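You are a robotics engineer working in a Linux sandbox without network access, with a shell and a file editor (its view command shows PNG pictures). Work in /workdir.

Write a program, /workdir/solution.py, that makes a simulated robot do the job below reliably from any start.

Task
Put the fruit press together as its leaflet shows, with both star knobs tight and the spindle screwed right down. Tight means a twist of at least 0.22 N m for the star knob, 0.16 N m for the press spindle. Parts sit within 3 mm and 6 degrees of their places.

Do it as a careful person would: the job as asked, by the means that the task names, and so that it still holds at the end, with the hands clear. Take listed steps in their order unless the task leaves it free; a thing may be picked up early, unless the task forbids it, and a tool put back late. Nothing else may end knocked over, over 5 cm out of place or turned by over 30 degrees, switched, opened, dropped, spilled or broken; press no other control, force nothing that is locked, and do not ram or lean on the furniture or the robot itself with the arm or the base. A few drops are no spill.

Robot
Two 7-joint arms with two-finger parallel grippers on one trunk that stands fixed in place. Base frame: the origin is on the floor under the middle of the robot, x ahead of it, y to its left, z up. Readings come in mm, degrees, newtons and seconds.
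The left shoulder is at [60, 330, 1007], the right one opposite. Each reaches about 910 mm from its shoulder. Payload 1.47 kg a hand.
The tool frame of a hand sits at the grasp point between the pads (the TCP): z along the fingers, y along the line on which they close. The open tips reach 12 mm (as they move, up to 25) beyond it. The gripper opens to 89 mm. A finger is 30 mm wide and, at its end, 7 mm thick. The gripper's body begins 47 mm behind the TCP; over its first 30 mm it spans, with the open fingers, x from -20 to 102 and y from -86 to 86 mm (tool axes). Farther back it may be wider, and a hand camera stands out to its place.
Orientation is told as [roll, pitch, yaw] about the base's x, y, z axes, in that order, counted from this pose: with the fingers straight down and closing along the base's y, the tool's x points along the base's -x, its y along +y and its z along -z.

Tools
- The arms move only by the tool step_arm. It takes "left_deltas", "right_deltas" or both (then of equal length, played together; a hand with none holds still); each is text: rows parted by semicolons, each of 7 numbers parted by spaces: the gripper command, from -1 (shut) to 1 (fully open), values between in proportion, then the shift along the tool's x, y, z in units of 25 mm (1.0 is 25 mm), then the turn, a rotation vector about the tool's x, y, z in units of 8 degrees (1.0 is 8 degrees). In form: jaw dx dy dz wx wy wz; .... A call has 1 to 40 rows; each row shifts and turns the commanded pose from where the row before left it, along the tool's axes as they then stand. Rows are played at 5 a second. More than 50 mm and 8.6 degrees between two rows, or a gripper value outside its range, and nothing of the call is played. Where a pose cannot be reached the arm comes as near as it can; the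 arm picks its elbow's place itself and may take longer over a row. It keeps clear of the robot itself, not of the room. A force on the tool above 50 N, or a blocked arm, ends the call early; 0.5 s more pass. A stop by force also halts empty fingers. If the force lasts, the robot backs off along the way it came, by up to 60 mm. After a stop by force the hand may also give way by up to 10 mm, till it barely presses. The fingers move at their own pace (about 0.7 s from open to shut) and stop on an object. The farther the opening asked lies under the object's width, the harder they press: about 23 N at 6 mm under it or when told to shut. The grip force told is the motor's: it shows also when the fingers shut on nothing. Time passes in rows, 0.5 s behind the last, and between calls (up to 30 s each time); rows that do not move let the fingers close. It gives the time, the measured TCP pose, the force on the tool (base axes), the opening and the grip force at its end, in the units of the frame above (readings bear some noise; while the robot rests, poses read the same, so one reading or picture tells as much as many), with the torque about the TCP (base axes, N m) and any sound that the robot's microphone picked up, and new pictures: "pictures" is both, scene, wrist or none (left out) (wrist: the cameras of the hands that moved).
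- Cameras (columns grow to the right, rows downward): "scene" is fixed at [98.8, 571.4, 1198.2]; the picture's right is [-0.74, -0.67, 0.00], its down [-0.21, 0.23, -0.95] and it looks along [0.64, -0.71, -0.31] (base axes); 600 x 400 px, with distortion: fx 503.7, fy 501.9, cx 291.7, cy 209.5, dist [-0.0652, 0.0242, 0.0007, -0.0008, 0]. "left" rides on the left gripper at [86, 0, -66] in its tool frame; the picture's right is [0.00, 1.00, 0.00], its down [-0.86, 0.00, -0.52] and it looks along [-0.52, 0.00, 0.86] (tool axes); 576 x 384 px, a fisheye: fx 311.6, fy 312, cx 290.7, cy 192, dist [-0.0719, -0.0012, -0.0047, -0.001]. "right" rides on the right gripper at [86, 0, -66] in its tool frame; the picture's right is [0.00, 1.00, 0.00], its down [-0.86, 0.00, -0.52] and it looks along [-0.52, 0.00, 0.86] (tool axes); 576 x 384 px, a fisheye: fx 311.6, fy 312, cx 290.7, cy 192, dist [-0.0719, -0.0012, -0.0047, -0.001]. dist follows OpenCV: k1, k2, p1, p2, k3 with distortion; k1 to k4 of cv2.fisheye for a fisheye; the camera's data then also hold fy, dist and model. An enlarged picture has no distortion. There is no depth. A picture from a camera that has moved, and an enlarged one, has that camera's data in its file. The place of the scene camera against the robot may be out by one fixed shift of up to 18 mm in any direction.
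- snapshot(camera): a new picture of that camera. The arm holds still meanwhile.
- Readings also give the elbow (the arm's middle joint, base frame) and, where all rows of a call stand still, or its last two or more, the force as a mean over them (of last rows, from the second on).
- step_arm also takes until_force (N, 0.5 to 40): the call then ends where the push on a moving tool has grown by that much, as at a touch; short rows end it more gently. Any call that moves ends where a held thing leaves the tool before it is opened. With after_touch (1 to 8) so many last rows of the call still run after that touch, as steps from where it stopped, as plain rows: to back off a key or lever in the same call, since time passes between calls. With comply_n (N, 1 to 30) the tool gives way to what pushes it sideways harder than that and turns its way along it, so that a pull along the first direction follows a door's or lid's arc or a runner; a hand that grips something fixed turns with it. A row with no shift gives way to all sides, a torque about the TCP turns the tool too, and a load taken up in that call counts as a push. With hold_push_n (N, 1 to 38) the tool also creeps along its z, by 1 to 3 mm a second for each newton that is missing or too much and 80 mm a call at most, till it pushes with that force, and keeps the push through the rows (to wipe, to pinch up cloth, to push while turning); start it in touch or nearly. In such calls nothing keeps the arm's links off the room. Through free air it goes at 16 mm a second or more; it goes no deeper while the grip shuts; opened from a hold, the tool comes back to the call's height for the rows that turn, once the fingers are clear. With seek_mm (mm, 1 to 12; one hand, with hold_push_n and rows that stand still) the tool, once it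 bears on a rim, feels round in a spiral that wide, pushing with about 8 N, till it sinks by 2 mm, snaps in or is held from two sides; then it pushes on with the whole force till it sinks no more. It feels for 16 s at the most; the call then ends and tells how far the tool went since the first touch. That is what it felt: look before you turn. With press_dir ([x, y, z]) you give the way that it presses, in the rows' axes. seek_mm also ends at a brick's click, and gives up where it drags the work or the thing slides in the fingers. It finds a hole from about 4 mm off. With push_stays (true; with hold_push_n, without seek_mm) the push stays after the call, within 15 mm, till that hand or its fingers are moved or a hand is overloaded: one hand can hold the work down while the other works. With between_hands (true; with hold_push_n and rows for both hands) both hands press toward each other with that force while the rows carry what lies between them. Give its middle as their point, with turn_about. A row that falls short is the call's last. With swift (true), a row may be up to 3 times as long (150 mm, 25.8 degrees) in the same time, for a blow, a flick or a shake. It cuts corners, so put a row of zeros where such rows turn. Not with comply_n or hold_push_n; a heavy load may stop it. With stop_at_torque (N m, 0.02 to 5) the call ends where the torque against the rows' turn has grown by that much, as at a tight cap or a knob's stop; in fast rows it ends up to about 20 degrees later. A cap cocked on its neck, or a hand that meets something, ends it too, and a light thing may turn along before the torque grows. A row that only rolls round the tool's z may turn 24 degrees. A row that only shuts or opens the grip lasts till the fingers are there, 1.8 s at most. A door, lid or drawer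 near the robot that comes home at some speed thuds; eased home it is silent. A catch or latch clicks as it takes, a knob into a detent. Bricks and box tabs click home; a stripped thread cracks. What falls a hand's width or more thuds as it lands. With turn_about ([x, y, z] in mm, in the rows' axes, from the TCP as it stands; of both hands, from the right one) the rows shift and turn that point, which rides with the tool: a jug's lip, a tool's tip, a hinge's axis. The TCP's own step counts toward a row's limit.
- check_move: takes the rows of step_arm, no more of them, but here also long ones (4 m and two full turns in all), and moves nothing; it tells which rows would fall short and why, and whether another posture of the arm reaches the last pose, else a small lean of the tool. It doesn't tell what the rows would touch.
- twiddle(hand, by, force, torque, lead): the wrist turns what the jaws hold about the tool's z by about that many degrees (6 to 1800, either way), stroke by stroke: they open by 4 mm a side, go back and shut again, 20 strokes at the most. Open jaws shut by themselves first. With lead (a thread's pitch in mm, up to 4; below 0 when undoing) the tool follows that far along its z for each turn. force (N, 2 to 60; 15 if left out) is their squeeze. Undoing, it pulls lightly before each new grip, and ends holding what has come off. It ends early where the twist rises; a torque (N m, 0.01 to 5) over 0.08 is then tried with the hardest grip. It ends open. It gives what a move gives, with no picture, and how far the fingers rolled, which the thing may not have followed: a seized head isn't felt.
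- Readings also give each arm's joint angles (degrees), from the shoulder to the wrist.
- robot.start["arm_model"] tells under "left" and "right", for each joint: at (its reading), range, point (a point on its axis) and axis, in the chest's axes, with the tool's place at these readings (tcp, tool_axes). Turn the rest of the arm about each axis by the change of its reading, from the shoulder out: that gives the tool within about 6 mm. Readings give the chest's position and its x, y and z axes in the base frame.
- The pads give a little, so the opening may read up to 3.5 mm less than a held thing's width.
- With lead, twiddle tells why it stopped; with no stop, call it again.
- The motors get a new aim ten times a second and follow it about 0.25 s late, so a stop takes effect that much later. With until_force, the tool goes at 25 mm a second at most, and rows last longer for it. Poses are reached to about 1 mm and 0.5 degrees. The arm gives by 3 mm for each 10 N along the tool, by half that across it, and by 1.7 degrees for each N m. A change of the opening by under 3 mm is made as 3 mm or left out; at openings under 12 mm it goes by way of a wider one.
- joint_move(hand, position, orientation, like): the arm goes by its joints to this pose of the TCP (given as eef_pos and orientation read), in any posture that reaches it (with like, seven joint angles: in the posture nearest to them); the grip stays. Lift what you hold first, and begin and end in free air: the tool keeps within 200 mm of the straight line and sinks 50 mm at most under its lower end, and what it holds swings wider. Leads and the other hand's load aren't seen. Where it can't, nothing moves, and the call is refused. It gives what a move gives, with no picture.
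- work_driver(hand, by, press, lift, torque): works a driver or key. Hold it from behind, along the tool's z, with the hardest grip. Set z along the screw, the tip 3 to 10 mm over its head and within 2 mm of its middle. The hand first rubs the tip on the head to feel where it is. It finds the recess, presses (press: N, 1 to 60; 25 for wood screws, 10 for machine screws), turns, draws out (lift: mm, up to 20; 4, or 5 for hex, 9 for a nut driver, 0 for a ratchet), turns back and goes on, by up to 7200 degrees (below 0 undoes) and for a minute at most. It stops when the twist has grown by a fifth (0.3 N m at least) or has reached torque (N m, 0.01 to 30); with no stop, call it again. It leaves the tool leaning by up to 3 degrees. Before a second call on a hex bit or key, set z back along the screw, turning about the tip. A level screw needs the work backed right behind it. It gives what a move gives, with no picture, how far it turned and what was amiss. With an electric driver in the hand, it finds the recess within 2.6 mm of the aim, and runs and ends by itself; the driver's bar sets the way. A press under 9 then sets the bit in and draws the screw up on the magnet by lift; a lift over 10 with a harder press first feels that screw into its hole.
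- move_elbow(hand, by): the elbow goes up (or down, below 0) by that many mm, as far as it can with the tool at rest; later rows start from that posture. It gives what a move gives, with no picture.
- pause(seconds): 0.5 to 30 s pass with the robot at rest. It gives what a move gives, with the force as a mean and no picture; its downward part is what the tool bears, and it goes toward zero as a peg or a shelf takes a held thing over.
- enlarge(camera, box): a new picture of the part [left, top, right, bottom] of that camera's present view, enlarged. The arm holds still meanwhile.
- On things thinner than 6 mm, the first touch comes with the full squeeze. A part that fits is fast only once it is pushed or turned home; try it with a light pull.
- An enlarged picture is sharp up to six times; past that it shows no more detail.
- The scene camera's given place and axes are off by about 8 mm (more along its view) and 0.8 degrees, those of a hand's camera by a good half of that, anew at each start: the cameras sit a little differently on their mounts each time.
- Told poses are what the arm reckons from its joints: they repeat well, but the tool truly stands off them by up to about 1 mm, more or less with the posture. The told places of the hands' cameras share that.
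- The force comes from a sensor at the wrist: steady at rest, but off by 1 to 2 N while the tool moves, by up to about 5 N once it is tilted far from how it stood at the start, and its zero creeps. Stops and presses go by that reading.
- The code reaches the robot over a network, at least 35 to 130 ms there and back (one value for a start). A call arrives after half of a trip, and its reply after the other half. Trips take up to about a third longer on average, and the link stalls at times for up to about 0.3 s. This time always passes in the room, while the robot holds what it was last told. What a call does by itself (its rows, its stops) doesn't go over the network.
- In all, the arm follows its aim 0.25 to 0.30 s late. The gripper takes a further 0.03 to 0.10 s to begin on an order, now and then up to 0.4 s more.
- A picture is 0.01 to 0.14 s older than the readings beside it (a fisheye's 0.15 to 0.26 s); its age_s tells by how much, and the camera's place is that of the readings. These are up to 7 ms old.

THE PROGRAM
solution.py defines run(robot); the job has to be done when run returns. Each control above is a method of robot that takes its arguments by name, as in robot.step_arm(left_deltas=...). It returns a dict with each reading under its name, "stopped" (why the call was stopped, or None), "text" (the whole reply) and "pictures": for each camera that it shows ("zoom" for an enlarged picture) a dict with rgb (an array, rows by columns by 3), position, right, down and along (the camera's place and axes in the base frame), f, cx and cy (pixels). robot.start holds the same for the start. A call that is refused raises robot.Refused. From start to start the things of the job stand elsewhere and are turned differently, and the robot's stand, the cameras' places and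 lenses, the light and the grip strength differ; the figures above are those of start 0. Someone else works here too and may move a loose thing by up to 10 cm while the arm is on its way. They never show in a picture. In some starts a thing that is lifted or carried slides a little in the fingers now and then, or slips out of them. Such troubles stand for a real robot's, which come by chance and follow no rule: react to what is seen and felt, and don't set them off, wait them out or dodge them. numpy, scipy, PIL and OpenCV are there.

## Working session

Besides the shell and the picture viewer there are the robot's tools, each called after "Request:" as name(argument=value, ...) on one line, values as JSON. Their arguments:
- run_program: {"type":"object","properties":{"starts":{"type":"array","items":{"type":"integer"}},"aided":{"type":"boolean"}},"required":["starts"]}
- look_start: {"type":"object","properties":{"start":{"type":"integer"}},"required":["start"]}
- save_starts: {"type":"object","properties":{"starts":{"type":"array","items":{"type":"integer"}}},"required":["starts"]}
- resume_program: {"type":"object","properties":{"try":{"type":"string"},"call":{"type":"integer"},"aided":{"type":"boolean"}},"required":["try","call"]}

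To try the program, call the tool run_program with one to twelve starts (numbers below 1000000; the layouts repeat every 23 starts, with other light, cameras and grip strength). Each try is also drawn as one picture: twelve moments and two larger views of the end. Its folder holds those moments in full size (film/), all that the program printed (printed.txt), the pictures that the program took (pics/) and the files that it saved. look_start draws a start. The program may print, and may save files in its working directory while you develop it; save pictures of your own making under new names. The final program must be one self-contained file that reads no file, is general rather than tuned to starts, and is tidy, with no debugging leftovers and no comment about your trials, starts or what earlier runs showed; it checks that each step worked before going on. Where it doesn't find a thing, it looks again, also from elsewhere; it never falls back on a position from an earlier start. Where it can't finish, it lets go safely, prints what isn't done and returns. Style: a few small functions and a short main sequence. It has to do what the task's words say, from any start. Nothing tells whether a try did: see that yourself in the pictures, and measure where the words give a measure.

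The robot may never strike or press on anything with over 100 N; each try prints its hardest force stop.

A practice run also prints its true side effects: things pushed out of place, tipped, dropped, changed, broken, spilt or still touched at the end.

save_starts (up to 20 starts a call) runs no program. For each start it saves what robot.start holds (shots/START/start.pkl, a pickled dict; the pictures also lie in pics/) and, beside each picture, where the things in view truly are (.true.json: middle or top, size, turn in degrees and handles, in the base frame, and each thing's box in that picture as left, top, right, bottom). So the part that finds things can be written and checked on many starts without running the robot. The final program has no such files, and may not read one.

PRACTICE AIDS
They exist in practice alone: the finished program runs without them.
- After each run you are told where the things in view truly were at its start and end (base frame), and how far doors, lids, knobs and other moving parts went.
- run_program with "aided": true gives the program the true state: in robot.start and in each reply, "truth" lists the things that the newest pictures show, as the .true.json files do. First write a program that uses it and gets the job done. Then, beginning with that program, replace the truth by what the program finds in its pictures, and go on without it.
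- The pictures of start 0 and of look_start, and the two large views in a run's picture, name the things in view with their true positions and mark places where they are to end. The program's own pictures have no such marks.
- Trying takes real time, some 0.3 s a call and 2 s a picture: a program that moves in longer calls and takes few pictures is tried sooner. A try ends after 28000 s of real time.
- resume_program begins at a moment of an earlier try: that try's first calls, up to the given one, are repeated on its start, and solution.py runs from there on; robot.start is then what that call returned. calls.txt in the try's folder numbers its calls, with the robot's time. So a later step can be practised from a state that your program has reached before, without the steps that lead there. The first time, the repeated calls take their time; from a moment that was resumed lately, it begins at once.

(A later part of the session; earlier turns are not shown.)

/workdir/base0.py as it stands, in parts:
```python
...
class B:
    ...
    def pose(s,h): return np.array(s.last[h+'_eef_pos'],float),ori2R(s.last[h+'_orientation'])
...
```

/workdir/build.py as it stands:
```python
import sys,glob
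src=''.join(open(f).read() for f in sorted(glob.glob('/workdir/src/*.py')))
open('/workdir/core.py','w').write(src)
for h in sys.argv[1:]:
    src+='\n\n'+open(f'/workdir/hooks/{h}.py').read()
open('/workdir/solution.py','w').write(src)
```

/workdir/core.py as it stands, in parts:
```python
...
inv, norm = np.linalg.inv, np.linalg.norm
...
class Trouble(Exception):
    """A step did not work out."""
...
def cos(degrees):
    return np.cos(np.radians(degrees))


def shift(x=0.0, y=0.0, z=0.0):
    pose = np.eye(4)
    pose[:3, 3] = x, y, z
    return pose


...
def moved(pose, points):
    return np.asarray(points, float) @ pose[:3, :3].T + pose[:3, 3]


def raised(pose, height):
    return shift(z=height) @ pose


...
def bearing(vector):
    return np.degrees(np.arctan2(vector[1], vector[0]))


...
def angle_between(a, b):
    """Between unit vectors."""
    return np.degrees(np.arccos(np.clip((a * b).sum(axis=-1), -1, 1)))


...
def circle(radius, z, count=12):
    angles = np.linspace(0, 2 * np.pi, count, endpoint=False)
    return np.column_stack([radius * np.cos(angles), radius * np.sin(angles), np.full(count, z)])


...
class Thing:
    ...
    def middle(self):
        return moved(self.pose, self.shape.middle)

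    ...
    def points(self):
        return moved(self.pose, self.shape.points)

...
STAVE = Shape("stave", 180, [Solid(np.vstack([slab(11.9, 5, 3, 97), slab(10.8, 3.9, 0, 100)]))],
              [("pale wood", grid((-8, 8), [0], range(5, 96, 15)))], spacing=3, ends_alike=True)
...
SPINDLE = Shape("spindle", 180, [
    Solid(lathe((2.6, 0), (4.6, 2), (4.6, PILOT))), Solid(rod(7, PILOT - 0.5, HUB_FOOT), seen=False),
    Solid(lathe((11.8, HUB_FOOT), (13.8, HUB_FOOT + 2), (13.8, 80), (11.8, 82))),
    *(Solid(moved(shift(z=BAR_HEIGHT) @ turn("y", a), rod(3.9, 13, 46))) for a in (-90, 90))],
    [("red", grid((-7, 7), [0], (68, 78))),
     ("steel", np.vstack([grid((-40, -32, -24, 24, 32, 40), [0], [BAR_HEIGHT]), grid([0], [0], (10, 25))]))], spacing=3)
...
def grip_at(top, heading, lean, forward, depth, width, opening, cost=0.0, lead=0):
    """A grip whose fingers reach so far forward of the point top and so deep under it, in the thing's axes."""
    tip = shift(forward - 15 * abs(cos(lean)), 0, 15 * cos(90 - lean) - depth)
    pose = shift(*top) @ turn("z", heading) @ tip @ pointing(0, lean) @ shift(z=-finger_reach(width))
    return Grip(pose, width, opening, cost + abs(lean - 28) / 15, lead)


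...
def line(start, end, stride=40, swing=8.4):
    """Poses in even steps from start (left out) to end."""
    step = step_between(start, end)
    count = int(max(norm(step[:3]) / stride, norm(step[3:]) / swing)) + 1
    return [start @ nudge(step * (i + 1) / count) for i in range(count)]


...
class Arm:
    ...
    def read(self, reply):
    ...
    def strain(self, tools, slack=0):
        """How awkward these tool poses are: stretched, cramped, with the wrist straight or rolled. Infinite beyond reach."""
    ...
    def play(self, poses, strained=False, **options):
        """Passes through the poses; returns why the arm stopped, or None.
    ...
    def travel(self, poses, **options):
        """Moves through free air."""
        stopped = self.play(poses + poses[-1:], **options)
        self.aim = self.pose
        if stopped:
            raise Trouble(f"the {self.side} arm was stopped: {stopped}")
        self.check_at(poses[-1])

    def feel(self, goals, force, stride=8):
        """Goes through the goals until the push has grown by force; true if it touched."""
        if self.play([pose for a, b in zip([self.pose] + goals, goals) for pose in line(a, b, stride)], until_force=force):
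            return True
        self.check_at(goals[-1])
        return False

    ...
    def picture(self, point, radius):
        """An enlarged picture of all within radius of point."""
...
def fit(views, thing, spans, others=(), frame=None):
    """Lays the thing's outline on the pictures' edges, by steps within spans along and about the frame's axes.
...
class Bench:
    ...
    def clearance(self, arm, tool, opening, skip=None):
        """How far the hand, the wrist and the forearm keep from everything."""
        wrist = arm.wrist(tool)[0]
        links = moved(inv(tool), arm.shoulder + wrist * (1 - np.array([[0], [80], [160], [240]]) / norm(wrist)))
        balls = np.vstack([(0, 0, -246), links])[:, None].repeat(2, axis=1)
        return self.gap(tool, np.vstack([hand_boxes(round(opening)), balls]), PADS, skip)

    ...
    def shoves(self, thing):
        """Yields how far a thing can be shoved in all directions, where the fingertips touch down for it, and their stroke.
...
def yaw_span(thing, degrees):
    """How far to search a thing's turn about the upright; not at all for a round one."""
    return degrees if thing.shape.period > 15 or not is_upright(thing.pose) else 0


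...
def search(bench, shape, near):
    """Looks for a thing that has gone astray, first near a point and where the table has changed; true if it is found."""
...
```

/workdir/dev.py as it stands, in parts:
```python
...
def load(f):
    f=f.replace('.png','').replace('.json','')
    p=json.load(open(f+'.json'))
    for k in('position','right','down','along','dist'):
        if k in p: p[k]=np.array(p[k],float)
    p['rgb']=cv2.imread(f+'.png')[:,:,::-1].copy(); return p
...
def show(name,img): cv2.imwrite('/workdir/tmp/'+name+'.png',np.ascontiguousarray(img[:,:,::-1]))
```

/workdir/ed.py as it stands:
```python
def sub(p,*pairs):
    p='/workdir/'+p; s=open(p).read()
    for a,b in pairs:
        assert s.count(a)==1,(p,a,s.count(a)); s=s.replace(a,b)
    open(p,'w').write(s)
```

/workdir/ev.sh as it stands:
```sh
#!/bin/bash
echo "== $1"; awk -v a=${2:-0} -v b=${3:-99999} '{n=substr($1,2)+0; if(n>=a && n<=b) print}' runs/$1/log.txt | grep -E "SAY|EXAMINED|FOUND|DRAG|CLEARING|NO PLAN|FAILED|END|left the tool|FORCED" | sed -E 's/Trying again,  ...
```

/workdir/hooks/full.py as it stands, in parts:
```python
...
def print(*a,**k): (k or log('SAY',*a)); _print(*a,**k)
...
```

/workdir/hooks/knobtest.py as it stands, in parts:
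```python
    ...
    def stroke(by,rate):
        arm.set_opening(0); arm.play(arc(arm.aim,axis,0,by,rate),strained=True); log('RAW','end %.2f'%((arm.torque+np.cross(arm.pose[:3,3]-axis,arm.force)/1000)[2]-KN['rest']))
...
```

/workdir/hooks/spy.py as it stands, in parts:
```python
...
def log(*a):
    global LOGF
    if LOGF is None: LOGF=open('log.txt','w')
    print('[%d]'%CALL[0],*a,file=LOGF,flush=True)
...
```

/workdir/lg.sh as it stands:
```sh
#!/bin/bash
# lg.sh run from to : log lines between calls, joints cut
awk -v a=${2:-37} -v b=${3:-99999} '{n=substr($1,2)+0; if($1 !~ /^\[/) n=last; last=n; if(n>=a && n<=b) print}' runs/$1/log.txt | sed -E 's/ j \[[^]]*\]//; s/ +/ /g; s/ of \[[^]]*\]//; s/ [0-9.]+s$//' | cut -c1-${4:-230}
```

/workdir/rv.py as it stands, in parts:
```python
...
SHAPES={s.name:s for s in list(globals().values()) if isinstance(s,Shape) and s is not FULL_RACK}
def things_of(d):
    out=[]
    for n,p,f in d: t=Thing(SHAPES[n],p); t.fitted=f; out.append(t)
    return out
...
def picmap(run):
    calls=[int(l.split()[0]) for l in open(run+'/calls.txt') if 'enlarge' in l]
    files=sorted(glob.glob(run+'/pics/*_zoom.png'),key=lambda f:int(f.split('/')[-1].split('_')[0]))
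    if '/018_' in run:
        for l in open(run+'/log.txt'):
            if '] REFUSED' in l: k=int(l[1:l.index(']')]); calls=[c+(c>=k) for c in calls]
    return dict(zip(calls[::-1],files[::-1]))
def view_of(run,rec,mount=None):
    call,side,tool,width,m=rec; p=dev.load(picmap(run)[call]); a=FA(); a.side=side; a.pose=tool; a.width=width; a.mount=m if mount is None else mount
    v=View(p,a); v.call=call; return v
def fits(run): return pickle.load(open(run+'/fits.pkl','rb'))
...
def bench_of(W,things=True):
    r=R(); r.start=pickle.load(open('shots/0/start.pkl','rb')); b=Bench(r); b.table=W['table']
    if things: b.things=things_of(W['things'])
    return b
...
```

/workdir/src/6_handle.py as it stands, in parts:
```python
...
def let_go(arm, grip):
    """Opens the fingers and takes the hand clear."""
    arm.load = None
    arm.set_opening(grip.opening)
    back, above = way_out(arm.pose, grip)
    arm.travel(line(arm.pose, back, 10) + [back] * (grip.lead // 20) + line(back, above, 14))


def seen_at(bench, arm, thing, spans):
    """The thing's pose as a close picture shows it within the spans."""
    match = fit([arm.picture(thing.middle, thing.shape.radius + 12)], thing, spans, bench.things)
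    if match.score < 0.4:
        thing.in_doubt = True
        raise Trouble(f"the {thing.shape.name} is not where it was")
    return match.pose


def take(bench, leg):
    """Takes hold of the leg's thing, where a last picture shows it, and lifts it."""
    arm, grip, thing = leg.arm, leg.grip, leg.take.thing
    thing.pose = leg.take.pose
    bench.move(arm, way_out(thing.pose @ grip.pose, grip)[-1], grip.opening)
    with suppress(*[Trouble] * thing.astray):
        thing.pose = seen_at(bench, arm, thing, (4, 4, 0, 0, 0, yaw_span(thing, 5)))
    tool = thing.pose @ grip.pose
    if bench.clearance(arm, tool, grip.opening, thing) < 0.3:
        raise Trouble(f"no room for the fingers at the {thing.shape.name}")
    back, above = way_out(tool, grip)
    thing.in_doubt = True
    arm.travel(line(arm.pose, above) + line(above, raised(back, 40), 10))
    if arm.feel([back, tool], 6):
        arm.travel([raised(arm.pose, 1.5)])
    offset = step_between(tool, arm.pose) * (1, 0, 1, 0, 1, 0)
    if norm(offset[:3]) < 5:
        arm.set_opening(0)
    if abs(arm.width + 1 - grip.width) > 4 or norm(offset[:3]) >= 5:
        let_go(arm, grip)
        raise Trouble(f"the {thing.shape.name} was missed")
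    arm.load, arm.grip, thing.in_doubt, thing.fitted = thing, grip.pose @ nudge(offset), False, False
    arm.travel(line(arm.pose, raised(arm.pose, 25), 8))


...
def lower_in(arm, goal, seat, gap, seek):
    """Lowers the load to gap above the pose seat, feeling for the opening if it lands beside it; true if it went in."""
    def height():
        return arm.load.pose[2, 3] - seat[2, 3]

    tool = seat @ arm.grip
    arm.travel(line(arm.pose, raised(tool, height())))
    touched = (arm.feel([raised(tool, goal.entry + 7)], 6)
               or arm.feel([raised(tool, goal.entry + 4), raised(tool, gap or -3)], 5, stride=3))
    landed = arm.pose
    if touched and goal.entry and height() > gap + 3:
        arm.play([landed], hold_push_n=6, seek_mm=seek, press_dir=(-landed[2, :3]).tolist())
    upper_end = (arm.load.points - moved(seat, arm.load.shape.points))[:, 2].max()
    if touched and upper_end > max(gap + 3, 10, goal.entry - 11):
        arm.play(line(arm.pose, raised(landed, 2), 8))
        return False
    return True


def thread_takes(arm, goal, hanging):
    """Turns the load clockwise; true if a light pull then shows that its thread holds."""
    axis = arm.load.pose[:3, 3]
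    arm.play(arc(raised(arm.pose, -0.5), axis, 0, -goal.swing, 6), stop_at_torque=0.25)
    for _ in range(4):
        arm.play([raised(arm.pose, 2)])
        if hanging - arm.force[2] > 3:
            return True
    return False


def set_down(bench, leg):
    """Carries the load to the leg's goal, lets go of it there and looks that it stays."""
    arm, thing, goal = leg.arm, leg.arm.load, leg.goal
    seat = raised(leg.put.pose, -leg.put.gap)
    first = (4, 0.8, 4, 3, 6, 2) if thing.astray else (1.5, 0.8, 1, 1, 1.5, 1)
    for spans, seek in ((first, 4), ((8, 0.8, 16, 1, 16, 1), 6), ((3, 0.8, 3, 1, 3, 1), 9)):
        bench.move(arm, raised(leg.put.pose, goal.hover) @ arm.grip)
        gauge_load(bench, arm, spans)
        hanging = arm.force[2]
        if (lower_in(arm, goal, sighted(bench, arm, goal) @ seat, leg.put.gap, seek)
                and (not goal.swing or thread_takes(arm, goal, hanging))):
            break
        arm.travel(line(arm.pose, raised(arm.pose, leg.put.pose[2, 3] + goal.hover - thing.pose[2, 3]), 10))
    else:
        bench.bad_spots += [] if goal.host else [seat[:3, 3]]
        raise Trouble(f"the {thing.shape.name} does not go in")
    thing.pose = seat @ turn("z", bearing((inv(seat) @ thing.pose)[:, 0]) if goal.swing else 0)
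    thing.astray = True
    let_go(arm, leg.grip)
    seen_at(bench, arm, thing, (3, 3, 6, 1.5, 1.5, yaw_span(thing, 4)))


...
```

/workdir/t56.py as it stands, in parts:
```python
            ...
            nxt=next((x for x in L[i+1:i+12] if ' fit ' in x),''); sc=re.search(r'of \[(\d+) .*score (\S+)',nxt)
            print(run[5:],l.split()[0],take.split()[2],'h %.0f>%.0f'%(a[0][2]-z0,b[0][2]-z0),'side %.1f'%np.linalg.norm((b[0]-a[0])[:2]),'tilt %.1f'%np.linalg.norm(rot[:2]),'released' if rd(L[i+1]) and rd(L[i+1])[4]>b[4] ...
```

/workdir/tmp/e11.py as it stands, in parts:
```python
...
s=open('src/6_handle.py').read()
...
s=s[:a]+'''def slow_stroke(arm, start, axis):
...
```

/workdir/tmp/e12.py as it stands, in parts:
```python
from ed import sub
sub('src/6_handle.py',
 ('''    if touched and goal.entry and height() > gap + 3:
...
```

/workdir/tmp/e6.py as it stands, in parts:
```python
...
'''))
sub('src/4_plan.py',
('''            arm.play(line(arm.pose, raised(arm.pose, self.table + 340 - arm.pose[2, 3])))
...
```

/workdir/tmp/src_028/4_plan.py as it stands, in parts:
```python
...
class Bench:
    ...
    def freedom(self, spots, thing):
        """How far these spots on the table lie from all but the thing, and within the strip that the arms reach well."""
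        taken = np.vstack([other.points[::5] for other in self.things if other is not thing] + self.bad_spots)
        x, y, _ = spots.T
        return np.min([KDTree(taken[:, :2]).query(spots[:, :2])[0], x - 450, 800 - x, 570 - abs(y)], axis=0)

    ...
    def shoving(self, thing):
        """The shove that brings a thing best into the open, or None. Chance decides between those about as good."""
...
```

```bash
cd /workdir; ls runs/028_start48/pics | head -5; cat > t57.py <<'E'
from rv import *
import sys,re,time
name=sys.argv[1]
for run in sorted(glob.glob('runs/028_*'))+sorted(glob.glob('runs/023_*')):
    try: F=fits(run)
    except Exception: continue
    done=[int(l[1:l.index(']')]) for l in open(run+'/log.txt') if 'DONE '+name in l]
    for f in F:
        if len(f['views'])==1 and f['views'][0][0] in done and f['shape']==name:
            v=view_of(run,f['views'][0]); t=Thing(SHAPES[name],f['before']); o=things_of(f['others']); t0=time.time()
            m=fit([v],t,(4,4,12,9,9,yaw_span(t,4)),o)
            t2=Thing(t.shape,m.pose); m2=fit([v],t2,(1.5,1.5,4,3,3,yaw_span(t,2)),o); t2.pose=m2.pose
            print(run[5:],'%.2f'%f['score'],'-> %.2f %.2f'%(m.score,m2.score),(t2.middle-t.middle).round(1),'tilt %.1f'%angle_between(m2.pose[:3,2],t.pose[:3,2]),'top %.1f'%(t2.points-t.points)[:,2].max(),'%.1fs'%(time.time()-t0))
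E
export OMP_NUM_THREADS=1 OPENBLAS_NUM_THREADS=1; python t57.py hoop
```

```text
000_left.json
000_left.png
000_right.json
000_right.png
000_scene.json
028_start29 0.97 -> 0.96 0.95 [-0.   0.1  1.7] tilt 0.4 top 2.3 0.4s
028_start46 0.85 -> 0.87 0.85 [ 1.  -0.2  0.6] tilt 0.2 top 0.9 0.3s
028_start47 0.91 -> 0.92 0.92 [ 0.6 -0.2  1. ] tilt 0.2 top 1.2 0.3s
028_start48 0.54 -> 0.84 0.84 [-0.1  0.5  7.9] tilt 6.2 top 15.5 0.3s
028_start50 0.86 -> 0.88 0.86 [ 0.2 -0.2  1.5] tilt 0.1 top 1.6 0.3s
028_start51 0.85 -> 0.85 0.86 [ 0.8 -0.   1.6] tilt 0.3 top 2.0 0.3s
028_start52 0.81 -> 0.80 0.80 [0.9 0.4 0.6] tilt 0.2 top 0.8 0.3s
028_start55 0.73 -> 0.76 0.76 [-0.1  0.5  1. ] tilt 0.3 top 1.4 0.3s
028_start57 0.82 -> 0.82 0.82 [0.3 1.3 1.2] tilt 0.2 top 1.4 0.3s
028_start59 0.76 -> 0.77 0.78 [0.7 0.3 0.8] tilt 0.2 top 1.1 0.3s
028_start61 0.80 -> 0.85 0.86 [1.  0.4 1.6] tilt 0.1 top 1.8 0.3s
028_start63 0.83 -> 0.88 0.86 [-0.4  0.4  1.4] tilt 0.3 top 1.8 0.3s
023_start23 0.96 -> 0.97 0.96 [ 1.4 -0.   2. ] tilt 0.4 top 2.4 0.3s
023_start24 0.96 -> 0.97 0.96 [ 0.7 -1.1  1.2] tilt 0.4 top 1.8 0.3s
023_start25 0.75 -> 0.75 0.76 [0.5 0.5 1.5] tilt 0.1 top 1.5 0.3s
023_start27 0.84 -> 0.83 0.84 [0.8 0.1 1.8] tilt 0.1 top 2.0 0.3s
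023_start28 0.82 -> 0.86 0.84 [ 1.  -1.   1.2] tilt 0.4 top 1.7 0.3s
023_start32 0.87 -> 0.90 0.88 [0.4 0.  1.6] tilt 0.2 top 1.9 0.3s
023_start36 0.81 -> 0.81 0.81 [-0.3 -0.5  0.9] tilt 0.2 top 1.1 0.3s
023_start38 0.95 -> 0.94 0.94 [ 1.1 -1.2  1.8] tilt 0.3 top 2.2 0.3s
023_start40 0.81 -> 0.82 0.83 [ 0.2 -0.7  1.5] tilt 0.2 top 1.7 0.3s
023_start41 0.83 -> 0.87 0.87 [ 0.2 -0.2  1.4] tilt 0.4 top 1.9 0.3s
023_start62 0.83 -> 0.82 0.82 [-0.1  0.6  1.6] tilt 0.3 top 2.0 0.3s
```

```bash
cd /workdir; export OMP_NUM_THREADS=1 OPENBLAS_NUM_THREADS=1; (for n in "pressing plate" sleeve crossbeam "star knob" spindle; do python t57.py "$n" > "tmp/w_$n.txt"; done) & python t57.py stave > tmp/w_stave.txt; wait; for f in tmp/w_*.txt; do echo "$f $(wc -l < "$f")"; awk '{t=$(NF-1)+0; a=$(NF-3)+0; print t, a, $0}' "$f" | sort -rn | head -4 | cut -d' ' -f3-; awk '{a=$(NF-3)+0; print a, $0}' "$f" | sort -rn | head -2 | cut -d' ' -f2-; done
```

```text
tmp/w_crossbeam.txt 23
023_start25 0.93 -> 0.85 0.82 [-0.2 -0.3  2.4] tilt 6.6 top 5.9 0.3s
023_start62 0.97 -> 0.96 0.95 [-0.1 -1.7  3. ] tilt 1.0 top 5.2 0.4s
023_start28 0.94 -> 0.94 0.94 [1.1 0.7 3.1] tilt 0.8 top 5.1 0.3s
023_start32 0.98 -> 0.96 0.96 [-0.5 -1.9  3.1] tilt 0.9 top 5.0 0.3s
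023_start25 0.93 -> 0.85 0.82 [-0.2 -0.3  2.4] tilt 6.6 top 5.9 0.3s
028_start59 0.94 -> 0.94 0.93 [-0. -1.  2.] tilt 1.1 top 4.6 0.3s
tmp/w_pressing plate.txt 23
023_start41 0.71 -> 0.63 0.72 [0.8 0.4 4.5] tilt 0.7 top 5.1 0.3s
028_start57 0.78 -> 0.66 0.73 [ 1.1 -0.6  3.9] tilt 0.8 top 4.6 0.3s
023_start32 0.74 -> 0.73 0.74 [ 0.7 -0.8  3.6] tilt 0.7 top 4.2 0.3s
028_start48 0.61 -> 0.58 0.61 [-0.7 -2.5  3.5] tilt 0.7 top 4.1 0.3s
028_start47 0.65 -> 0.64 0.69 [-0.2 -1.5  1.9] tilt 1.8 top 3.5 0.3s
028_start50 0.81 -> 0.80 0.77 [-1.1  0.2 -0.4] tilt 1.5 top 1.0 0.3s
tmp/w_sleeve.txt 46
023_start36 0.97 -> 0.86 0.88 [ 0.6 -2.   3.9] tilt 4.7 top 4.8 0.2s
023_start25 0.95 -> 0.61 0.68 [1.6 2.4 0.9] tilt 9.1 top 3.0 0.2s
028_start59 0.99 -> 0.98 0.98 [-0.4 -1.   2.4] tilt 3.0 top 3.0 0.2s
028_start50 0.99 -> 0.98 0.99 [ 0.1 -1.8  2.5] tilt 2.3 top 2.9 0.2s
023_start25 0.95 -> 0.61 0.68 [1.6 2.4 0.9] tilt 9.1 top 3.0 0.2s
023_start36 0.97 -> 0.86 0.88 [ 0.6 -2.   3.9] tilt 4.7 top 4.8 0.2s
tmp/w_spindle.txt 23
028_start59 0.55 -> 0.76 0.76 [1.2 0.3 3.6] tilt 7.6 top 9.4 0.3s
023_start25 0.60 -> 0.46 0.49 [0.1 1.  0.5] tilt 5.2 top 4.5 0.3s
023_start28 0.79 -> 0.68 0.68 [1.4 0.9 1.6] tilt 2.4 top 3.5 0.2s
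023_start38 0.85 -> 0.80 0.80 [ 0.4 -1.5  1.9] tilt 1.6 top 3.2 0.2s
028_start59 0.55 -> 0.76 0.76 [1.2 0.3 3.6] tilt 7.6 top 9.4 0.3s
023_start25 0.60 -> 0.46 0.49 [0.1 1.  0.5] tilt 5.2 top 4.5 0.3s
tmp/w_star knob.txt 45
023_start28 0.87 -> 0.92 0.91 [0.3 0.4 0.5] tilt 2.8 top 1.3 0.2s
023_start36 0.72 -> 0.76 0.83 [1.3 0.7 0.7] tilt 1.3 top 1.1 0.2s
023_start23 0.75 -> 0.76 0.76 [ 0.1 -0.1  0.9] tilt 0.5 top 1.1 0.3s
023_start28 0.88 -> 0.84 0.86 [-0.3  0.5  0.1] tilt 3.4 top 0.9 0.2s
028_start48 0.89 -> 0.85 0.85 [ 0.2  0.  -0.8] tilt 3.9 top 0.4 0.2s
023_start24 0.87 -> 0.89 0.91 [-1.2 -0.5 -1.2] tilt 3.8 top -0.1 0.2s
tmp/w_stave.txt 275
028_start57 1.00 -> 0.83 0.86 [-0.1  0.5 10.6] tilt 1.7 top 10.9 0.1s
023_start23 0.98 -> 0.98 0.96 [0.6 0.2 6.7] tilt 1.6 top 7.0 0.2s
028_start63 1.00 -> 0.99 0.98 [-0.4  0.9  6.6] tilt 0.7 top 6.7 0.2s
028_start59 1.00 -> 1.00 1.00 [-0.  -0.   5.4] tilt 0.2 top 5.5 0.2s
028_start48 0.95 -> 0.97 0.97 [0.7 2.3 4. ] tilt 7.0 top 5.4 0.2s
028_start47 1.00 -> 0.78 0.80 [1.9 3.6 3.2] tilt 6.1 top 4.2 0.2s
```

```bash
cd /workdir; ./lg.sh 028_start61 347 402 200 | grep -v -E "^\[[0-9]+\] (fit|truth-fit)" | head -60
```

```text
[347] GUESS 1 star knob 0.75[647 -214 760] 0.75[647 -215 758] 0.75[644 -210 758]
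[347] EXAMINED 0.84 [643.6 -214.4 753.4] up [0.00 0.00 1.00]
[347] FOUND truth
[347] planned in
[347] TAKE star knob r g8 w33 take (636 -204 774) lean40 h-52 c9.4 | put (719 107 964) lean40 h60 c1.0 gap0 
[348] r t731 14 [620.1 -539.6 1079.7] [-0.2 24.8 180.0] F [-0.1 0.1 0.0] T [0.02 -0.02 -0.01] w 0.0
[349] r t732 1 [626.4 -474.3 1080.9] [0.1 14.3 -177.4] F [-0.6 0.6 -0.1] T [-0.04 -0.11 -0.02] w 0.0
[350] r t733 1 [616.6 -427.8 1079.9] [2.0 7.8 -176.4] F [0.4 0.7 -0.8] T [-0.08 0.02 -0.02] w 0.0
[351] r t734 1 [604.6 -392.0 1079.9] [3.9 5.6 -176.6] F [-0.3 0.5 -0.5] T [-0.04 -0.08 -0.01] w 0.0
[352] r t736 1 [591.8 -360.6 1079.9] [3.9 6.9 -178.1] F [-0.2 0.2 0.2] T [0.01 -0.05 -0.01] w 0.0
[353] r t737 1 [620.3 -540.0 1079.5] [-0.3 25.0 179.9] F [-0.1 -0.2 -0.5] T [0.05 -0.04 0.01] w 0.0
[354] r t740 12 [636.0 -204.3 827.2] [0.3 40.3 127.8] F [-0.1 0.2 -0.1] T [0.00 -0.02 0.00] w 45.9
[356] r t742 4 [637.5 -204.5 814.9] [-0.3 39.8 127.4] F [-0.3 0.0 -0.1] T [0.02 -0.06 0.02] w 45.9
[357] r t744 7 {'until_force': 6} [637.1 -204.3 774.5] [0.3 39.9 127.8] F [-0.2 0.3 -0.2] T [-0.02 -0.04 -0.01] w 45.9
[358] r t746 1 [637.6 -204.8 774.7] [0.1 40.3 127.6] F [-0.4 -0.3 2.1] T [-0.07 -0.07 0.01] w 32.7
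[359] r t747 5 [637.1 -204.4 799.2] [0.1 40.2 127.6] F [-0.3 0.0 -0.9] T [-0.03 -0.08 0.02] w 32.7
[360] r t756 34 [720.8 107.1 982.2] [0.0 40.0 -120.2] F [0.1 -0.3 -0.2] T [0.06 0.00 0.02] w 32.7
[363] r t758 2 [719.7 107.9 982.5] [-0.1 40.0 -120.2] F [0.1 0.1 -0.1] T [0.01 0.00 -0.01] w 32.7
[364] r t759 2 {'until_force': 6} [719.5 107.1 971.7] [0.0 40.0 -119.8] F [0.0 -0.3 0.4] T [0.00 0.00 0.00] w 32.7
[365] r t760 5 {'until_force': 5} [719.8 107.8 964.9] [0.0 40.1 -120.3] F [0.1 -2.1 2.6] T [-0.01 -0.01 0.01] w 32.7
[366] r t763 11 {'stop_at_torque': 0.25} [714.2 116.9 964.9] [-0.1 40.4 179.8] F [1.6 -1.2 4.2] T [-0.23 -0.09 -0.02] w 32.7
[367] r t764 1 [714.2 116.9 965.0] [-0.1 40.4 179.8] F [1.7 -0.7 2.4] T [-0.16 -0.16 -0.03] w 32.7
[368] r t765 1 [714.2 116.9 965.0] [-0.1 40.3 179.9] F [2.3 -0.5 1.0] T [-0.17 -0.19 -0.01] w 32.7
[369] r t766 1 [714.3 116.9 965.0] [0.0 40.3 179.9] F [2.6 -0.2 -0.7] T [-0.11 -0.22 0.00] w 32.7
[370] r t766 1 [714.3 116.9 965.0] [-0.1 40.2 179.9] F [3.1 0.1 -2.6] T [-0.08 -0.24 0.00] w 32.7
[371] r t768 3 [714.7 117.0 965.3] [0.2 39.1 -179.8] F [8.7 3.3 -17.0] T [0.21 -0.14 0.03] w 32.7
[371] SAY Trying again, as the right arm fell short
[372] r t770 18 [709.0 117.4 968.4] [0.9 38.6 -179.4] F [0.6 -0.1 0.2] T [-0.02 0.00 -0.02] w 32.4 stops so far: 1, the hardest at 50 N stopped in row 5 (right hand): the force on the tool passed its 
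[372] SAY Trying again, as the right arm was stopped: stopped in row 5 (right hand): the force on the tool passed its limit at 50 N (the readings are from after the stop); the commanded pose is now th
[373] r t773 18 [701.1 117.3 968.6] [0.6 40.9 -179.5] F [1.0 2.0 -0.8] T [-0.15 0.00 0.00] w 31.2 stops so far: 2, the hardest at 50 N stopped in row 5 (right hand): the force on the tool passed its l
[373] SAY Trying again, as the right arm was stopped: stopped in row 5 (right hand): the force on the tool passed its limit at 50 N (the readings are from after the stop); the commanded pose is now th
[374] r t775 17 [694.4 117.0 981.4] [0.1 41.0 179.9] F [0.0 0.0 -0.2] T [0.03 -0.03 -0.01] w 0.0 stops so far: 2, the hardest at 50 N stopped in row 3 (right hand): the held thing left the tool; the c
[374] SAY Trying again, as the star knob slipped out of the fingers
[375] r t776 2 [694.6 117.2 1010.3] [0.0 41.1 179.9] F [-0.2 0.5 0.3] T [-0.01 -0.01 -0.04] w 0.0 stops so far: 2, the hardest at 50 N
[375] SEARCH star knob
[376] r t780 18 [698.0 -548.9 1081.0] [0.1 31.0 179.9] F [0.0 0.2 0.0] T [0.02 0.00 -0.02] w 0.0 stops so far: 2, the hardest at 50 N
[378] r t782 6 [570.3 -399.9 1079.8] [0.2 31.0 179.9] F [-0.2 -0.1 0.1] T [0.04 -0.02 0.02] w 0.0 stops so far: 2, the hardest at 50 N
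[380] r t784 7 [699.2 -239.8 1079.8] [-0.2 31.1 -179.9] F [-0.2 0.0 0.4] T [0.03 0.00 0.01] w 0.0 stops so far: 2, the hardest at 50 N
[382] r t786 6 [570.0 -89.4 1080.3] [0.1 31.0 -179.9] F [-0.2 0.2 0.4] T [0.00 0.00 -0.02] w 0.0 stops so far: 2, the hardest at 50 N
[384] r t790 13 [618.9 -541.1 1079.2] [-0.1 24.9 180.0] F [-0.4 0.2 -0.5] T [0.00 -0.09 -0.02] w 0.0 stops so far: 2, the hardest at 50 N
[385] r t790 1 [619.9 -540.2 1080.0] [0.0 25.0 180.0] F [-0.3 0.3 -0.1] T [-0.01 -0.05 -0.02] w 0.0 stops so far: 2, the hardest at 50 N
[386] l t792 4 [700.3 549.7 1078.9] [-0.2 30.8 179.6] F [0.4 -0.5 -0.4] T [0.06 0.01 0.04] w 0.0 stops so far: 2, the hardest at 50 N
[388] l t794 6 [570.2 399.8 1079.6] [0.1 31.2 -179.8] F [0.9 -0.2 -0.5] T [0.03 0.07 0.01] w 0.0 stops so far: 2, the hardest at 50 N
[390] l t796 7 [700.0 239.8 1080.4] [0.0 31.1 -179.9] F [0.9 -0.2 -0.6] T [0.01 0.06 0.00] w 0.0 stops so far: 2, the hardest at 50 N
[392] l t798 6 [569.8 90.4 1081.0] [0.0 31.2 -179.9] F [0.7 -0.2 -0.6] T [0.03 0.03 0.00] w 0.0 stops so far: 2, the hardest at 50 N
[393] GUESS 2 star knob 0.72[726 119 944] 0.72[728 120 944] 0.71[727 119 941]
[394] l t819 12 [714.7 212.3 1054.2] [0.0 56.1 97.5] F [0.2 -0.2 -0.1] T [-0.01 0.03 -0.04] w 0.0 stops so far: 2, the hardest at 50 N
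[396] l t822 10 [719.9 120.9 1089.2] [0.2 17.8 162.2] F [0.3 -0.4 -0.6] T [0.05 0.02 0.01] w 0.0 stops so far: 2, the hardest at 50 N
[398] l t825 10 [662.8 49.1 1054.7] [-0.2 56.1 -132.8] F [0.9 0.4 0.3] T [-0.05 0.09 0.06] w 0.0 stops so far: 2, the hardest at 50 N
[400] l t828 9 [664.4 139.0 1074.9] [0.1 42.0 162.7] F [0.1 0.0 -0.6] T [-0.01 -0.04 -0.01] w 0.0 stops so far: 2, the hardest at 50 N
[401] GUESS 3 star knob 0.72[725 120 948] 0.72[727 119 944] 0.72[726 121 945]
[401] EXAMINED 0.89 [724.7 117.4 941.9] up [0.00 0.00 1.00]
[401] FOUND truth
[401] DONE star knob
[402] l t860 9 [718.6 110.5 1017.4] [0.0 30.0 -132.9] F [0.7 0.0 0.0] T [0.02 0.08 0.04] w 45.9 stops so far: 2, the hardest at 50 N
```

```bash
cd /workdir; cat > t58.py <<'E'
import glob,re,sys
import numpy as np
name=sys.argv[1]
out=[]
for run in sorted(glob.glob('runs/02[1238]_*')):
    try: L=open(run+'/log.txt',errors='ignore').read().splitlines()
    except Exception: continue
    for i,l in enumerate(L):
        if 'DONE '+name in l:
            j=i
            while j>0 and "'until_force': 5" not in L[j]: j-=1
            k=j
            while k>0 and ' fit '+name not in L[k]: k-=1
            k-=1
            F=lambda s:np.array(re.search(r'F \[([^]]*)\]',s).group(1).split(),float)
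            if i-j<7: out.append((run[5:],(F(L[j])-F(L[k])).round(1),'stopped' in L[j]))
print(' '.join('%s%s'%(o[1][2],'*'*o[2]) for o in out))
E
python t58.py hoop; grep -a -h -A7 "'stop_at_torque': 0.25" runs/02[1238]_*/log.txt | grep -a -E "^\[[0-9]+\] [lr] |^--" | sed -E 's/ +/ /g; s/.*t[0-9]+ ([0-9]+) (\{[^}]*\} )?\[[^ ]+ [^ ]+ ([0-9.]+)\].* F \[[^ ]+ [^ ]+ ([^]]+)\].* w ([0-9]+).*/\3:\4:w\5/' | tr '\n' ' ' | sed 's/-- /\n/g' | awk '{n=0; for(i=2;i<=NF;i++) if($i ~ /w3[0-4]$/) n++; if(n>=4) print}' | cut -c1-150 | head -20
```

```text
0.2 -0.2 0.1 0.3 0.1 0.2 0.2 -0.2 -0.2 0.0 -0.2 0.0 0.4 -0.3 -0.6 0.5 -0.2 0.3 0.3 -0.1 0.0 0.2 -0.2 -0.2 0.1 0.1 2.4 0.3 0.3 0.0 0.4 -0.1 4.6 0.2 0.8
```

```bash
cd /workdir; ./ev.sh 028_start59 0 222 | head -30; cat cases.py | head -40; ls runs/028_start59/state_* | tr '\n' ' ' | sed 's#runs/028_start59/##g'
```

```text
== 028_start59
[45] r t99 21 [745 -14 926] [-0 35 179]
[45] SAY the stave slipped
[74] EXAMINED 1.01 [721 -36 787] up [0.98 -0.01 0.21]
[74] FOUND truth ([722, -37, 789], 103, 90)
[87] l t202 36 [692 44 954] [-18 14 98]
[87] SAY the stave slipped
[118] EXAMINED 0.97 [866 -150 742] up [0.00 1.00 0.00]
[118] FOUND truth ([867, -151, 745], 90, -145)
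[118] NO PLAN for stave [866 -151 743]
[191] l t445 24 [655 155 882] [-0 39 -115]
[191] SAY the stave slipped
[220] EXAMINED 0.91 [696 251 788] up [-0.43 0.52 0.74]
[220] FOUND truth ([696, 252, 789], 43, -81) ([713, 289, 797], 20, -87) ([714, 236, 796], 10, -90)
[220] NO PLAN for stave [866 -151 743]
"""real fallen cases -> tmp/cases.pkl"""
from rv import *
import re,os
C=[]
for f in sorted(glob.glob('runs/016_*/cases.pkl')):
    for i,c in enumerate(pickle.load(open(f,'rb'))):
        if c.get('pose') is not None: C.append(dict(id=f.split('/')[1].replace('_start','.')+':%d'%i,things=c['things'],table=c['table'],shape=c['shape'],pose=c['pose']))
for f in sorted(glob.glob('runs/01[7-9]_*/log.txt')+glob.glob('runs/0[2-9]*/log.txt')):
    run=os.path.dirname(f)
    for l in open(f):
        m=re.match(r'\[(\d+)\] FOUND truth(.*)',l)
        if m and os.path.exists(run+'/state_%s.pkl'%m.group(1)):
            W=pickle.load(open(run+'/state_%s.pkl'%m.group(1),'rb')); n,p,_=W['things'][-1]; mid=moved(p,SHAPES[n].middle)
            tr=[np.array(t[0]) for t in eval('['+m.group(2).strip().replace(') (','),(')+']')]
            if n=='hoop' and '017' in run or mid[0]<480 or mid[0]>930 or (n=='stave' and not any(norm(t-mid)<8 for t in tr)): continue
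            C.append(dict(id=run[5:].replace('_start','.')+':'+m.group(1),things=W['things'][:-1],table=W['table'],shape=n,pose=p))
pickle.dump(C,open('tmp/cases.pkl','wb')); print(len(C))
state_1052.pkl state_1068.pkl state_1103.pkl state_118.pkl state_133.pkl state_150.pkl state_165.pkl state_182.pkl state_220.pkl state_237.pkl state_251.pkl state_266.pkl state_299.pkl state_314.pkl state_350.pkl state_364.pkl state_38.pkl state_381.pkl state_425.pkl state_440.pkl state_455.pkl state_470.pkl state_506.pkl state_520.pkl state_537.pkl state_576.pkl state_615.pkl state_654.pkl state_693.pkl state_732.pkl state_74.pkl state_747.pkl state_768.pkl state_784.pkl state_799.pkl state_830.pkl state_845.pkl state_869.pkl state_960.pkl state_981.pkl 
```

```bash
cd /workdir; cat > tmp/e13.py <<'E'
from ed import sub
sub('src/4_plan.py',
 ('x - 450, 800 - x, 570 - abs(y)]', 'x - 450, 825 - x - abs(abs(y) - 330) / 7, 570 - abs(y)]'))
sub('src/6_handle.py',
 ('''def seen_at(bench, arm, thing, spans):
    """The thing's pose as a close picture shows it within the spans."""
    match = fit([arm.picture(thing.middle, thing.shape.radius + 12)], thing, spans, bench.things)
    if match.score < 0.4:
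        thing.in_doubt = True
        raise Trouble(f"the {thing.shape.name} is not where it was")
    return match.pose
''','''def seen_at(bench, arm, thing, *ranges):
    """How the thing matches a close picture, within each of the ranges of spans."""
    views = [arm.picture(thing.middle, thing.shape.radius + 12)]
    matches = [fit(views, thing, spans, bench.things) for spans in ranges]
    if matches[0].score < 0.4:
        thing.in_doubt = True
        raise Trouble(f"the {thing.shape.name} is not where it was")
    return matches
'''),
 ('thing.pose = seen_at(bench, arm, thing, (4, 4, 0, 0, 0, yaw_span(thing, 5)))','thing.pose = seen_at(bench, arm, thing, (4, 4, 0, 0, 0, yaw_span(thing, 5)))[0].pose'),
 ('''    tool = seat @ arm.grip
    arm.travel(line(arm.pose, raised(tool, height())))
''','''    tool, hanging = seat @ arm.grip, arm.force[2]
    arm.travel(line(arm.pose, raised(tool, height())))
'''),
 ('''    upper_end = (arm''','''    elif gap and arm.force[2] - hanging > 1.5:
        arm.play([shift(*point) @ landed for point in (*circle(2.5, 0, 8), *circle(2.5, 0, 8), (0, 0, 0))], until_force=8)
    upper_end = (arm'''),
 ('''feeling for the opening if it lands beside it; true if it went in."""
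''','''feeling for the opening if it lands beside it; true if it went in.

    A load that is to drop the last bit, but already bears on something, is stirred round so that it slides off.
    """
'''),
 ('''    for _ in range(4):
        arm.play([raised(arm.pose, 2)])
        if hanging - arm.force[2] > 3:
            return True
    return False
''','''    level = arm.pose[2, 3]
    for _ in range(12):
        arm.play([raised(arm.pose, 2)])
        if hanging - arm.force[2] > 3 or arm.pose[2, 3] > level + 5:
            break
    return hanging - arm.force[2] > 3 or arm.pose[2, 3] < level + 2
'''),
 ('''                and (not goal.swing or thread_takes(arm, goal, hanging))):
            break
        arm.travel(line(arm.pose, raised(arm.pose, leg.put.pose[2, 3] + goal.hover - thing.pose[2, 3]), 10))
''','''                and (not goal.swing or thread_takes(arm, goal, hanging))):
            break
        if arm.feel([raised(arm.pose, leg.put.pose[2, 3] + goal.hover - thing.pose[2, 3])], 15):
            thing.in_doubt = True
            let_go(arm, leg.grip)
            raise Trouble(f"the {thing.shape.name} is stuck")
'''),
 ('''    seen_at(bench, arm, thing, (3, 3, 6, 1.5, 1.5, yaw_span(thing, 4)))
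''','''    check_seat(bench, arm, thing)
'''),
 ('''def set_down(bench, leg):''','''def check_seat(bench, arm, thing):
    """Looks that a thing stays as it was let go. Only the spindle may lean, in its nut."""
    yaw = yaw_span(thing, 4)
    square, askew = seen_at(bench, arm, thing, (3, 3, 6, 1.5, 1.5, yaw), (4, 4, 12, 9, 9, yaw))
    if askew.score > square.score + 0.14 and thing.shape is not SPINDLE:
        thing.pose = askew.pose
        raise Trouble(f"the {thing.shape.name} hangs askew")


def set_down(bench, leg):'''),
)
E
cp -r src tmp/src_028b; PYTHONPATH=. python tmp/e13.py; python build.py spy full drop; grep -n "seen_at\|thread_takes\|lower_in" hooks/*.py 2>/dev/null | head; cat > t59.py <<'E'
from rv import *
import sys,time
W=pickle.load(open(sys.argv[1],'rb')); b=bench_of(W)
t=[t for t in b.things if t.shape is STAVE and t.middle[0]>840][0]; print(t.middle)
for k in range(2):
    t0=time.time(); s=b.shoving(t); print(s and (s.arm.side,s.tool[:3,3].round(),s.stroke.round(),s.presses,np.degrees(np.arccos(-s.tool[2,2])).round()),time.time()-t0)
E
export OMP_NUM_THREADS=1 OPENBLAS_NUM_THREADS=1; python t59.py runs/028_start59/state_537.pkl; cat t57.py >/dev/null; for f in tmp/w_*.txt; do awk '{d=$4-$2; print d, $0}' "$f" | sort -rn | head -2 | cut -c1-80; done
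```

```text
[ 866.48 -150.69  742.62]
('right', array([ 874., -131.,  768.]), array([-11., -19.,   0.]), False, np.float64(50.0)) 2.0530319213867188
('right', array([ 862., -149.,  775.]), array([-10., -17.,   0.]), True, np.float64(50.0)) 2.11822772026062
0.02 028_start47 0.93 -> 0.95 0.96 [0.7 1.3 1.9] tilt 0.7 top 3.0 0.3s
0.02 023_start23 0.91 -> 0.93 0.92 [0.4 1.  1.9] tilt 0.9 top 3.1 0.4s
0.11 028_start55 0.71 -> 0.82 0.82 [ 1.5 -0.8  0.3] tilt 0.4 top 0.6 0.3s
0.07 023_start23 0.74 -> 0.81 0.80 [ 1.1 -2.1 -0.3] tilt 0.5 top 0.2 0.3s
0.04 023_start62 0.93 -> 0.97 0.97 [ 0.1 -1.   2.3] tilt 0.2 top 2.3 0.2s
0.02 028_start50 0.94 -> 0.96 0.96 [-0.8 -0.3  1.1] tilt 0.6 top 1.2 0.2s
0.21 028_start59 0.55 -> 0.76 0.76 [1.2 0.3 3.6] tilt 7.6 top 9.4 0.3s
0.05 028_start52 0.78 -> 0.83 0.84 [1.  0.2 1.2] tilt 2.1 top 1.7 0.3s
0.14 028_start59 0.76 -> 0.90 0.90 [-0.8 -0.  -0.6] tilt 3.6 top 0.5 0.2s
0.09 023_start27 0.82 -> 0.91 0.89 [-1.  -0.4 -0.7] tilt 3.0 top 0.2 0.2s
0.04 023_start32 0.93 -> 0.97 0.97 [-0.7 -1.   4.1] tilt 0.2 top 4.1 0.3s
0.03 028_start51 0.96 -> 0.99 0.99 [0.1 0.3 3.7] tilt 0.2 top 3.7 0.2s
```

```bash
cd /workdir; cat > tmp/e14.py <<'E'
from ed import sub
sub('src/6_handle.py',
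 ('''    if askew.score > square.score + 0.14 and thing.shape is not SPINDLE:
''','''    rise = (moved(askew.pose, thing.shape.points) - thing.points)[:, 2].max()
    if askew.score > square.score + 0.12 and rise > 6 and thing.shape is not SPINDLE:
'''))
E
PYTHONPATH=. python tmp/e14.py; python build.py spy full drop; cat > t60.py <<'E'
from rv import *
import sys,time
W=pickle.load(open(sys.argv[1],'rb')); b=bench_of(W)
t=[t for t in b.things if t.shape is STAVE and t.middle[0]>840][0]
im=np.full((620,1100,3),255,np.uint8)
for th in b.things:
    for p in th.points[::2]:
        c=(255,0,0) if th is t else (0,int(np.clip(p[2]-740,0,220)),120)
        cv2.circle(im,(int(500-p[1]),int(1080-p[0])),1,c,-1)
dev.show('f',im)
ms=[(m,s) for m,s in b.shoves(t)]
import collections
d=collections.defaultdict(int)
for m,s in ms:
    if not s.presses: d[round(bearing(m))]=max(d[round(bearing(m))],round(norm(m)))
print(dict(d))
for y in (-90,-130,-170,-210,-260,-330):
    ok=[]
    for heading,lean,arm in itertools.product((0,-25,25,-50,50,-80,80),(20,8,35,50,65,75),b.arms):
        spot=np.array([866,y,747.]); tool=grip_at(spot,bearing(spot-arm.shoulder)+heading,lean,30*cos(lean),0,0,0).pose
        if np.isfinite(arm.strain(tool)): ok.append((heading,lean,round(b.clearance(arm,tool,0,t))))
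    print(y,ok)
E
export OMP_NUM_THREADS=1 OPENBLAS_NUM_THREADS=1; python t60.py runs/028_start59/state_537.pkl
```

```text
{0: 10, 15: 10, 30: 10, 45: 10, 60: 10, 75: 30, 90: 100, 105: 20, -120: 10, -105: 20, -90: 170, -75: 60, -60: 30, -45: 10, -30: 10, -15: 10}
-90 [(0, 35, -12), (-25, 50, 0), (-25, 65, -4), (25, 50, -8), (25, 65, -4)]
-130 [(0, 35, -11), (-25, 35, -4), (-25, 50, -2), (25, 35, -8), (25, 50, -4)]
-170 [(0, 35, -4), (-25, 35, -11), (-25, 50, -4), (25, 35, 9), (25, 50, 9), (-50, 65, -4), (-50, 75, -6), (50, 65, -10), (50, 75, -6)]
-210 [(0, 35, 7), (-25, 35, -9), (-25, 50, -11), (25, 35, 9), (25, 50, 7), (-50, 50, -1), (-50, 65, -4), (-50, 75, -6), (50, 50, 9), (50, 65, -2), (50, 75, -6)]
-260 [(0, 35, 9), (-25, 35, 6), (-25, 50, -10), (25, 35, 9), (25, 50, 4), (-50, 50, -13), (-50, 65, -4), (-50, 75, -6), (50, 50, 9), (50, 65, 7), (50, 75, -6)]
-330 [(0, 35, 0), (-25, 35, 0), (-25, 50, 0), (25, 35, 2), (25, 50, 0), (-50, 50, -44), (-50, 65, -37), (-50, 75, -6), (50, 50, 0), (50, 65, 0), (50, 75, -6)]
```

View /workdir/tmp/f.png

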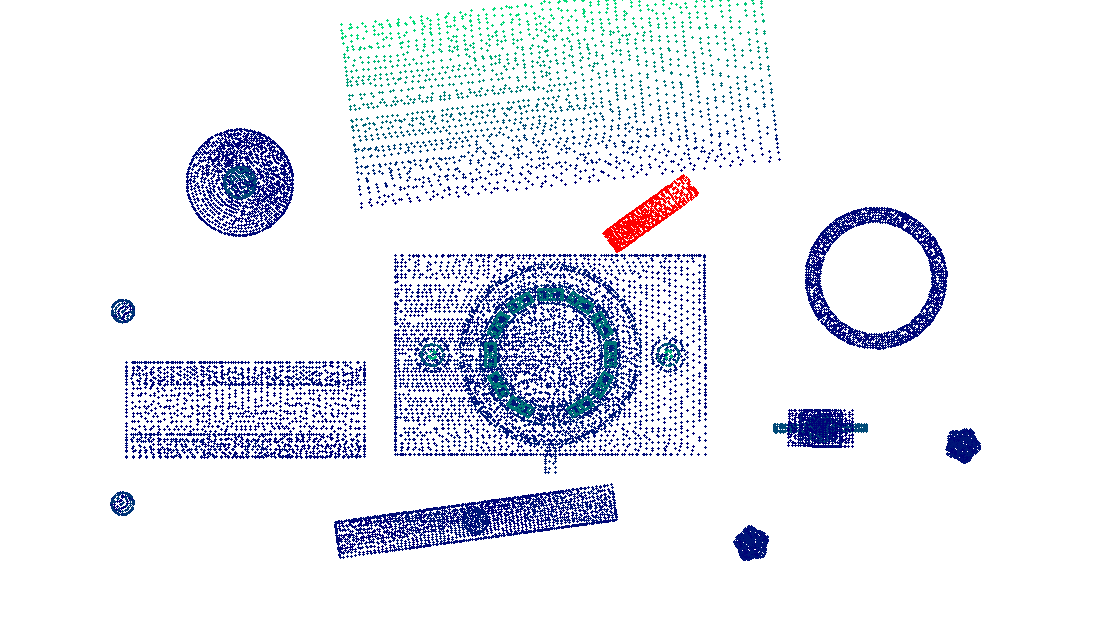

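```bash
cd /workdir; export OMP_NUM_THREADS=1 OPENBLAS_NUM_THREADS=1; python t59.py runs/028_start59/state_118.pkl; python t60.py runs/028_start59/state_118.pkl | cut -c1-250
```

```text
[ 866.48 -150.69  742.62]
('right', array([ 861., -146.,  775.]), array([-10., -39.,   0.]), True, np.float64(50.0)) 1.8208494186401367
('right', array([ 861., -146.,  775.]), array([-10., -39.,   0.]), True, np.float64(50.0)) 1.2195897102355957
{0: 10, 15: 10, 30: 10, 45: 10, 60: 10, 75: 30, 90: 100, 105: 20, -120: 10, -105: 20, -90: 170, -75: 60, -60: 30, -45: 10, -30: 10, -15: 10}
-90 [(0, 35, -12), (-25, 50, 0), (-25, 65, -4), (25, 50, -8), (25, 65, -4)]
-130 [(0, 35, -11), (-25, 35, -4), (-25, 50, -2), (25, 35, -8), (25, 50, -4)]
-170 [(0, 35, -4), (-25, 35, -11), (-25, 50, -4), (25, 35, 9), (25, 50, 9), (-50, 65, -4), (-50, 75, -6), (50, 65, -10), (50, 75, -6)]
-210 [(0, 35, 7), (-25, 35, -9), (-25, 50, -11), (25, 35, 9), (25, 50, 7), (-50, 50, -1), (-50, 65, -4), (-50, 75, -6), (50, 50, 9), (50, 65, -2), (50, 75, -6)]
-260 [(0, 35, 9), (-25, 35, 6), (-25, 50, -10), (25, 35, 9), (25, 50, 4), (-50, 50, -13), (-50, 65, -4), (-50, 75, -6), (50, 50, 9), (50, 65, 7), (50, 75, -6)]
-330 [(0, 35, 0), (-25, 35, 0), (-25, 50, 0), (25, 35, 2), (25, 50, 0), (-50, 50, -44), (-50, 65, -37), (-50, 75, -6), (50, 50, 0), (50, 65, 0), (50, 75, -6)]
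```

```bash
cd /workdir; ./lg.sh 028_start59 538 542 260; ./lg.sh 028_start59 577 582 220; python build.py spy full drop;  export OMP_NUM_THREADS=1 OPENBLAS_NUM_THREADS=1; timeout 500 python smoke.py 3 0.03 2>&1 | tail -12 | cut -c1-160
```

```text
[538] r t1242 12 [860.6 -146.8 829.2] [0.1 49.6 -141.7] F [-0.5 0.4 0.8] T [-0.07 0.02 -0.09] w 0.0
[539] r t1246 8 {'until_force': 3} [862.0 -147.2 775.3] [0.3 50.2 -141.6] F [-0.3 0.7 1.3] T [-0.05 0.00 -0.08] w 0.0 the right forearm leant on something, up to 7 N stopped in row 8 (right hand): the force on the tool changed by as much as was asked; the comm
[540] r t1248 7 {'hold_push_n': 4} [852.5 -179.5 777.0] [0.7 50.9 -141.0] F [-0.4 0.4 0.6] T [-0.05 0.01 -0.07] w 0.0 the right forearm leant on something, up to 18 N
[541] r t1249 5 [852.1 -184.7 822.6] [0.5 50.2 -141.7] F [-0.4 0.5 0.6] T [-0.07 0.02 -0.08] w 0.0 the right forearm leant on something, up to 18 N
[541] SAY Trying again, as the right arm fell short
[542] r t1251 7 [852.2 -184.8 962.1] [0.5 50.1 -141.7] F [-0.4 0.2 0.5] T [-0.04 0.00 -0.07] w 0.0
[542] SEARCH stave
[577] r t1345 8 [858.1 -195.1 822.7] [0.0 49.8 -145.3] F [-0.2 0.2 0.9] T [-0.06 0.06 -0.04] w 0.0
[578] r t1348 7 {'until_force': 3} [859.0 -195.4 768.9] [0.0 49.8 -145.3] F [0.0 0.1 0.9] T [-0.04 0.09 -0.02] w 0.0
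[579] r t1350 5 {'until_force': 10} [858.4 -163.7 770.7] [0.0 50.0 -145.0] F [-0.8 -0.4 2.1] T [-0.04 0.10 -0.02] w 0.0 the right forearm leant on something, up to 5 N
[580] r t1352 5 [858.6 -163.8 824.1] [-0.2 50.0 -145.1] F [0.1 0.1 0.5] T [0.00 0.07 -0.03] w 0.0 the right forearm leant on something, up to 6 N
[580] SAY Trying again, as the stave had to be shoved into the open
[581] r t1354 7 [858.1 -164.0 964.7] [-0.2 50.0 -145.1] F [0.1 0.3 0.5] T [-0.04 0.06 -0.04] w 0.0
[581] SEARCH stave
[582] r t1358 12 [699.3 -549.4 1079.4] [0.1 31.1 -179.9] F [-0.1 0.3 0.8] T [-0.03 0.05 -0.03] w 0.0
Trying again, as the stave slipped out of the fingers
smoke end: calls 467 robot time 983
```

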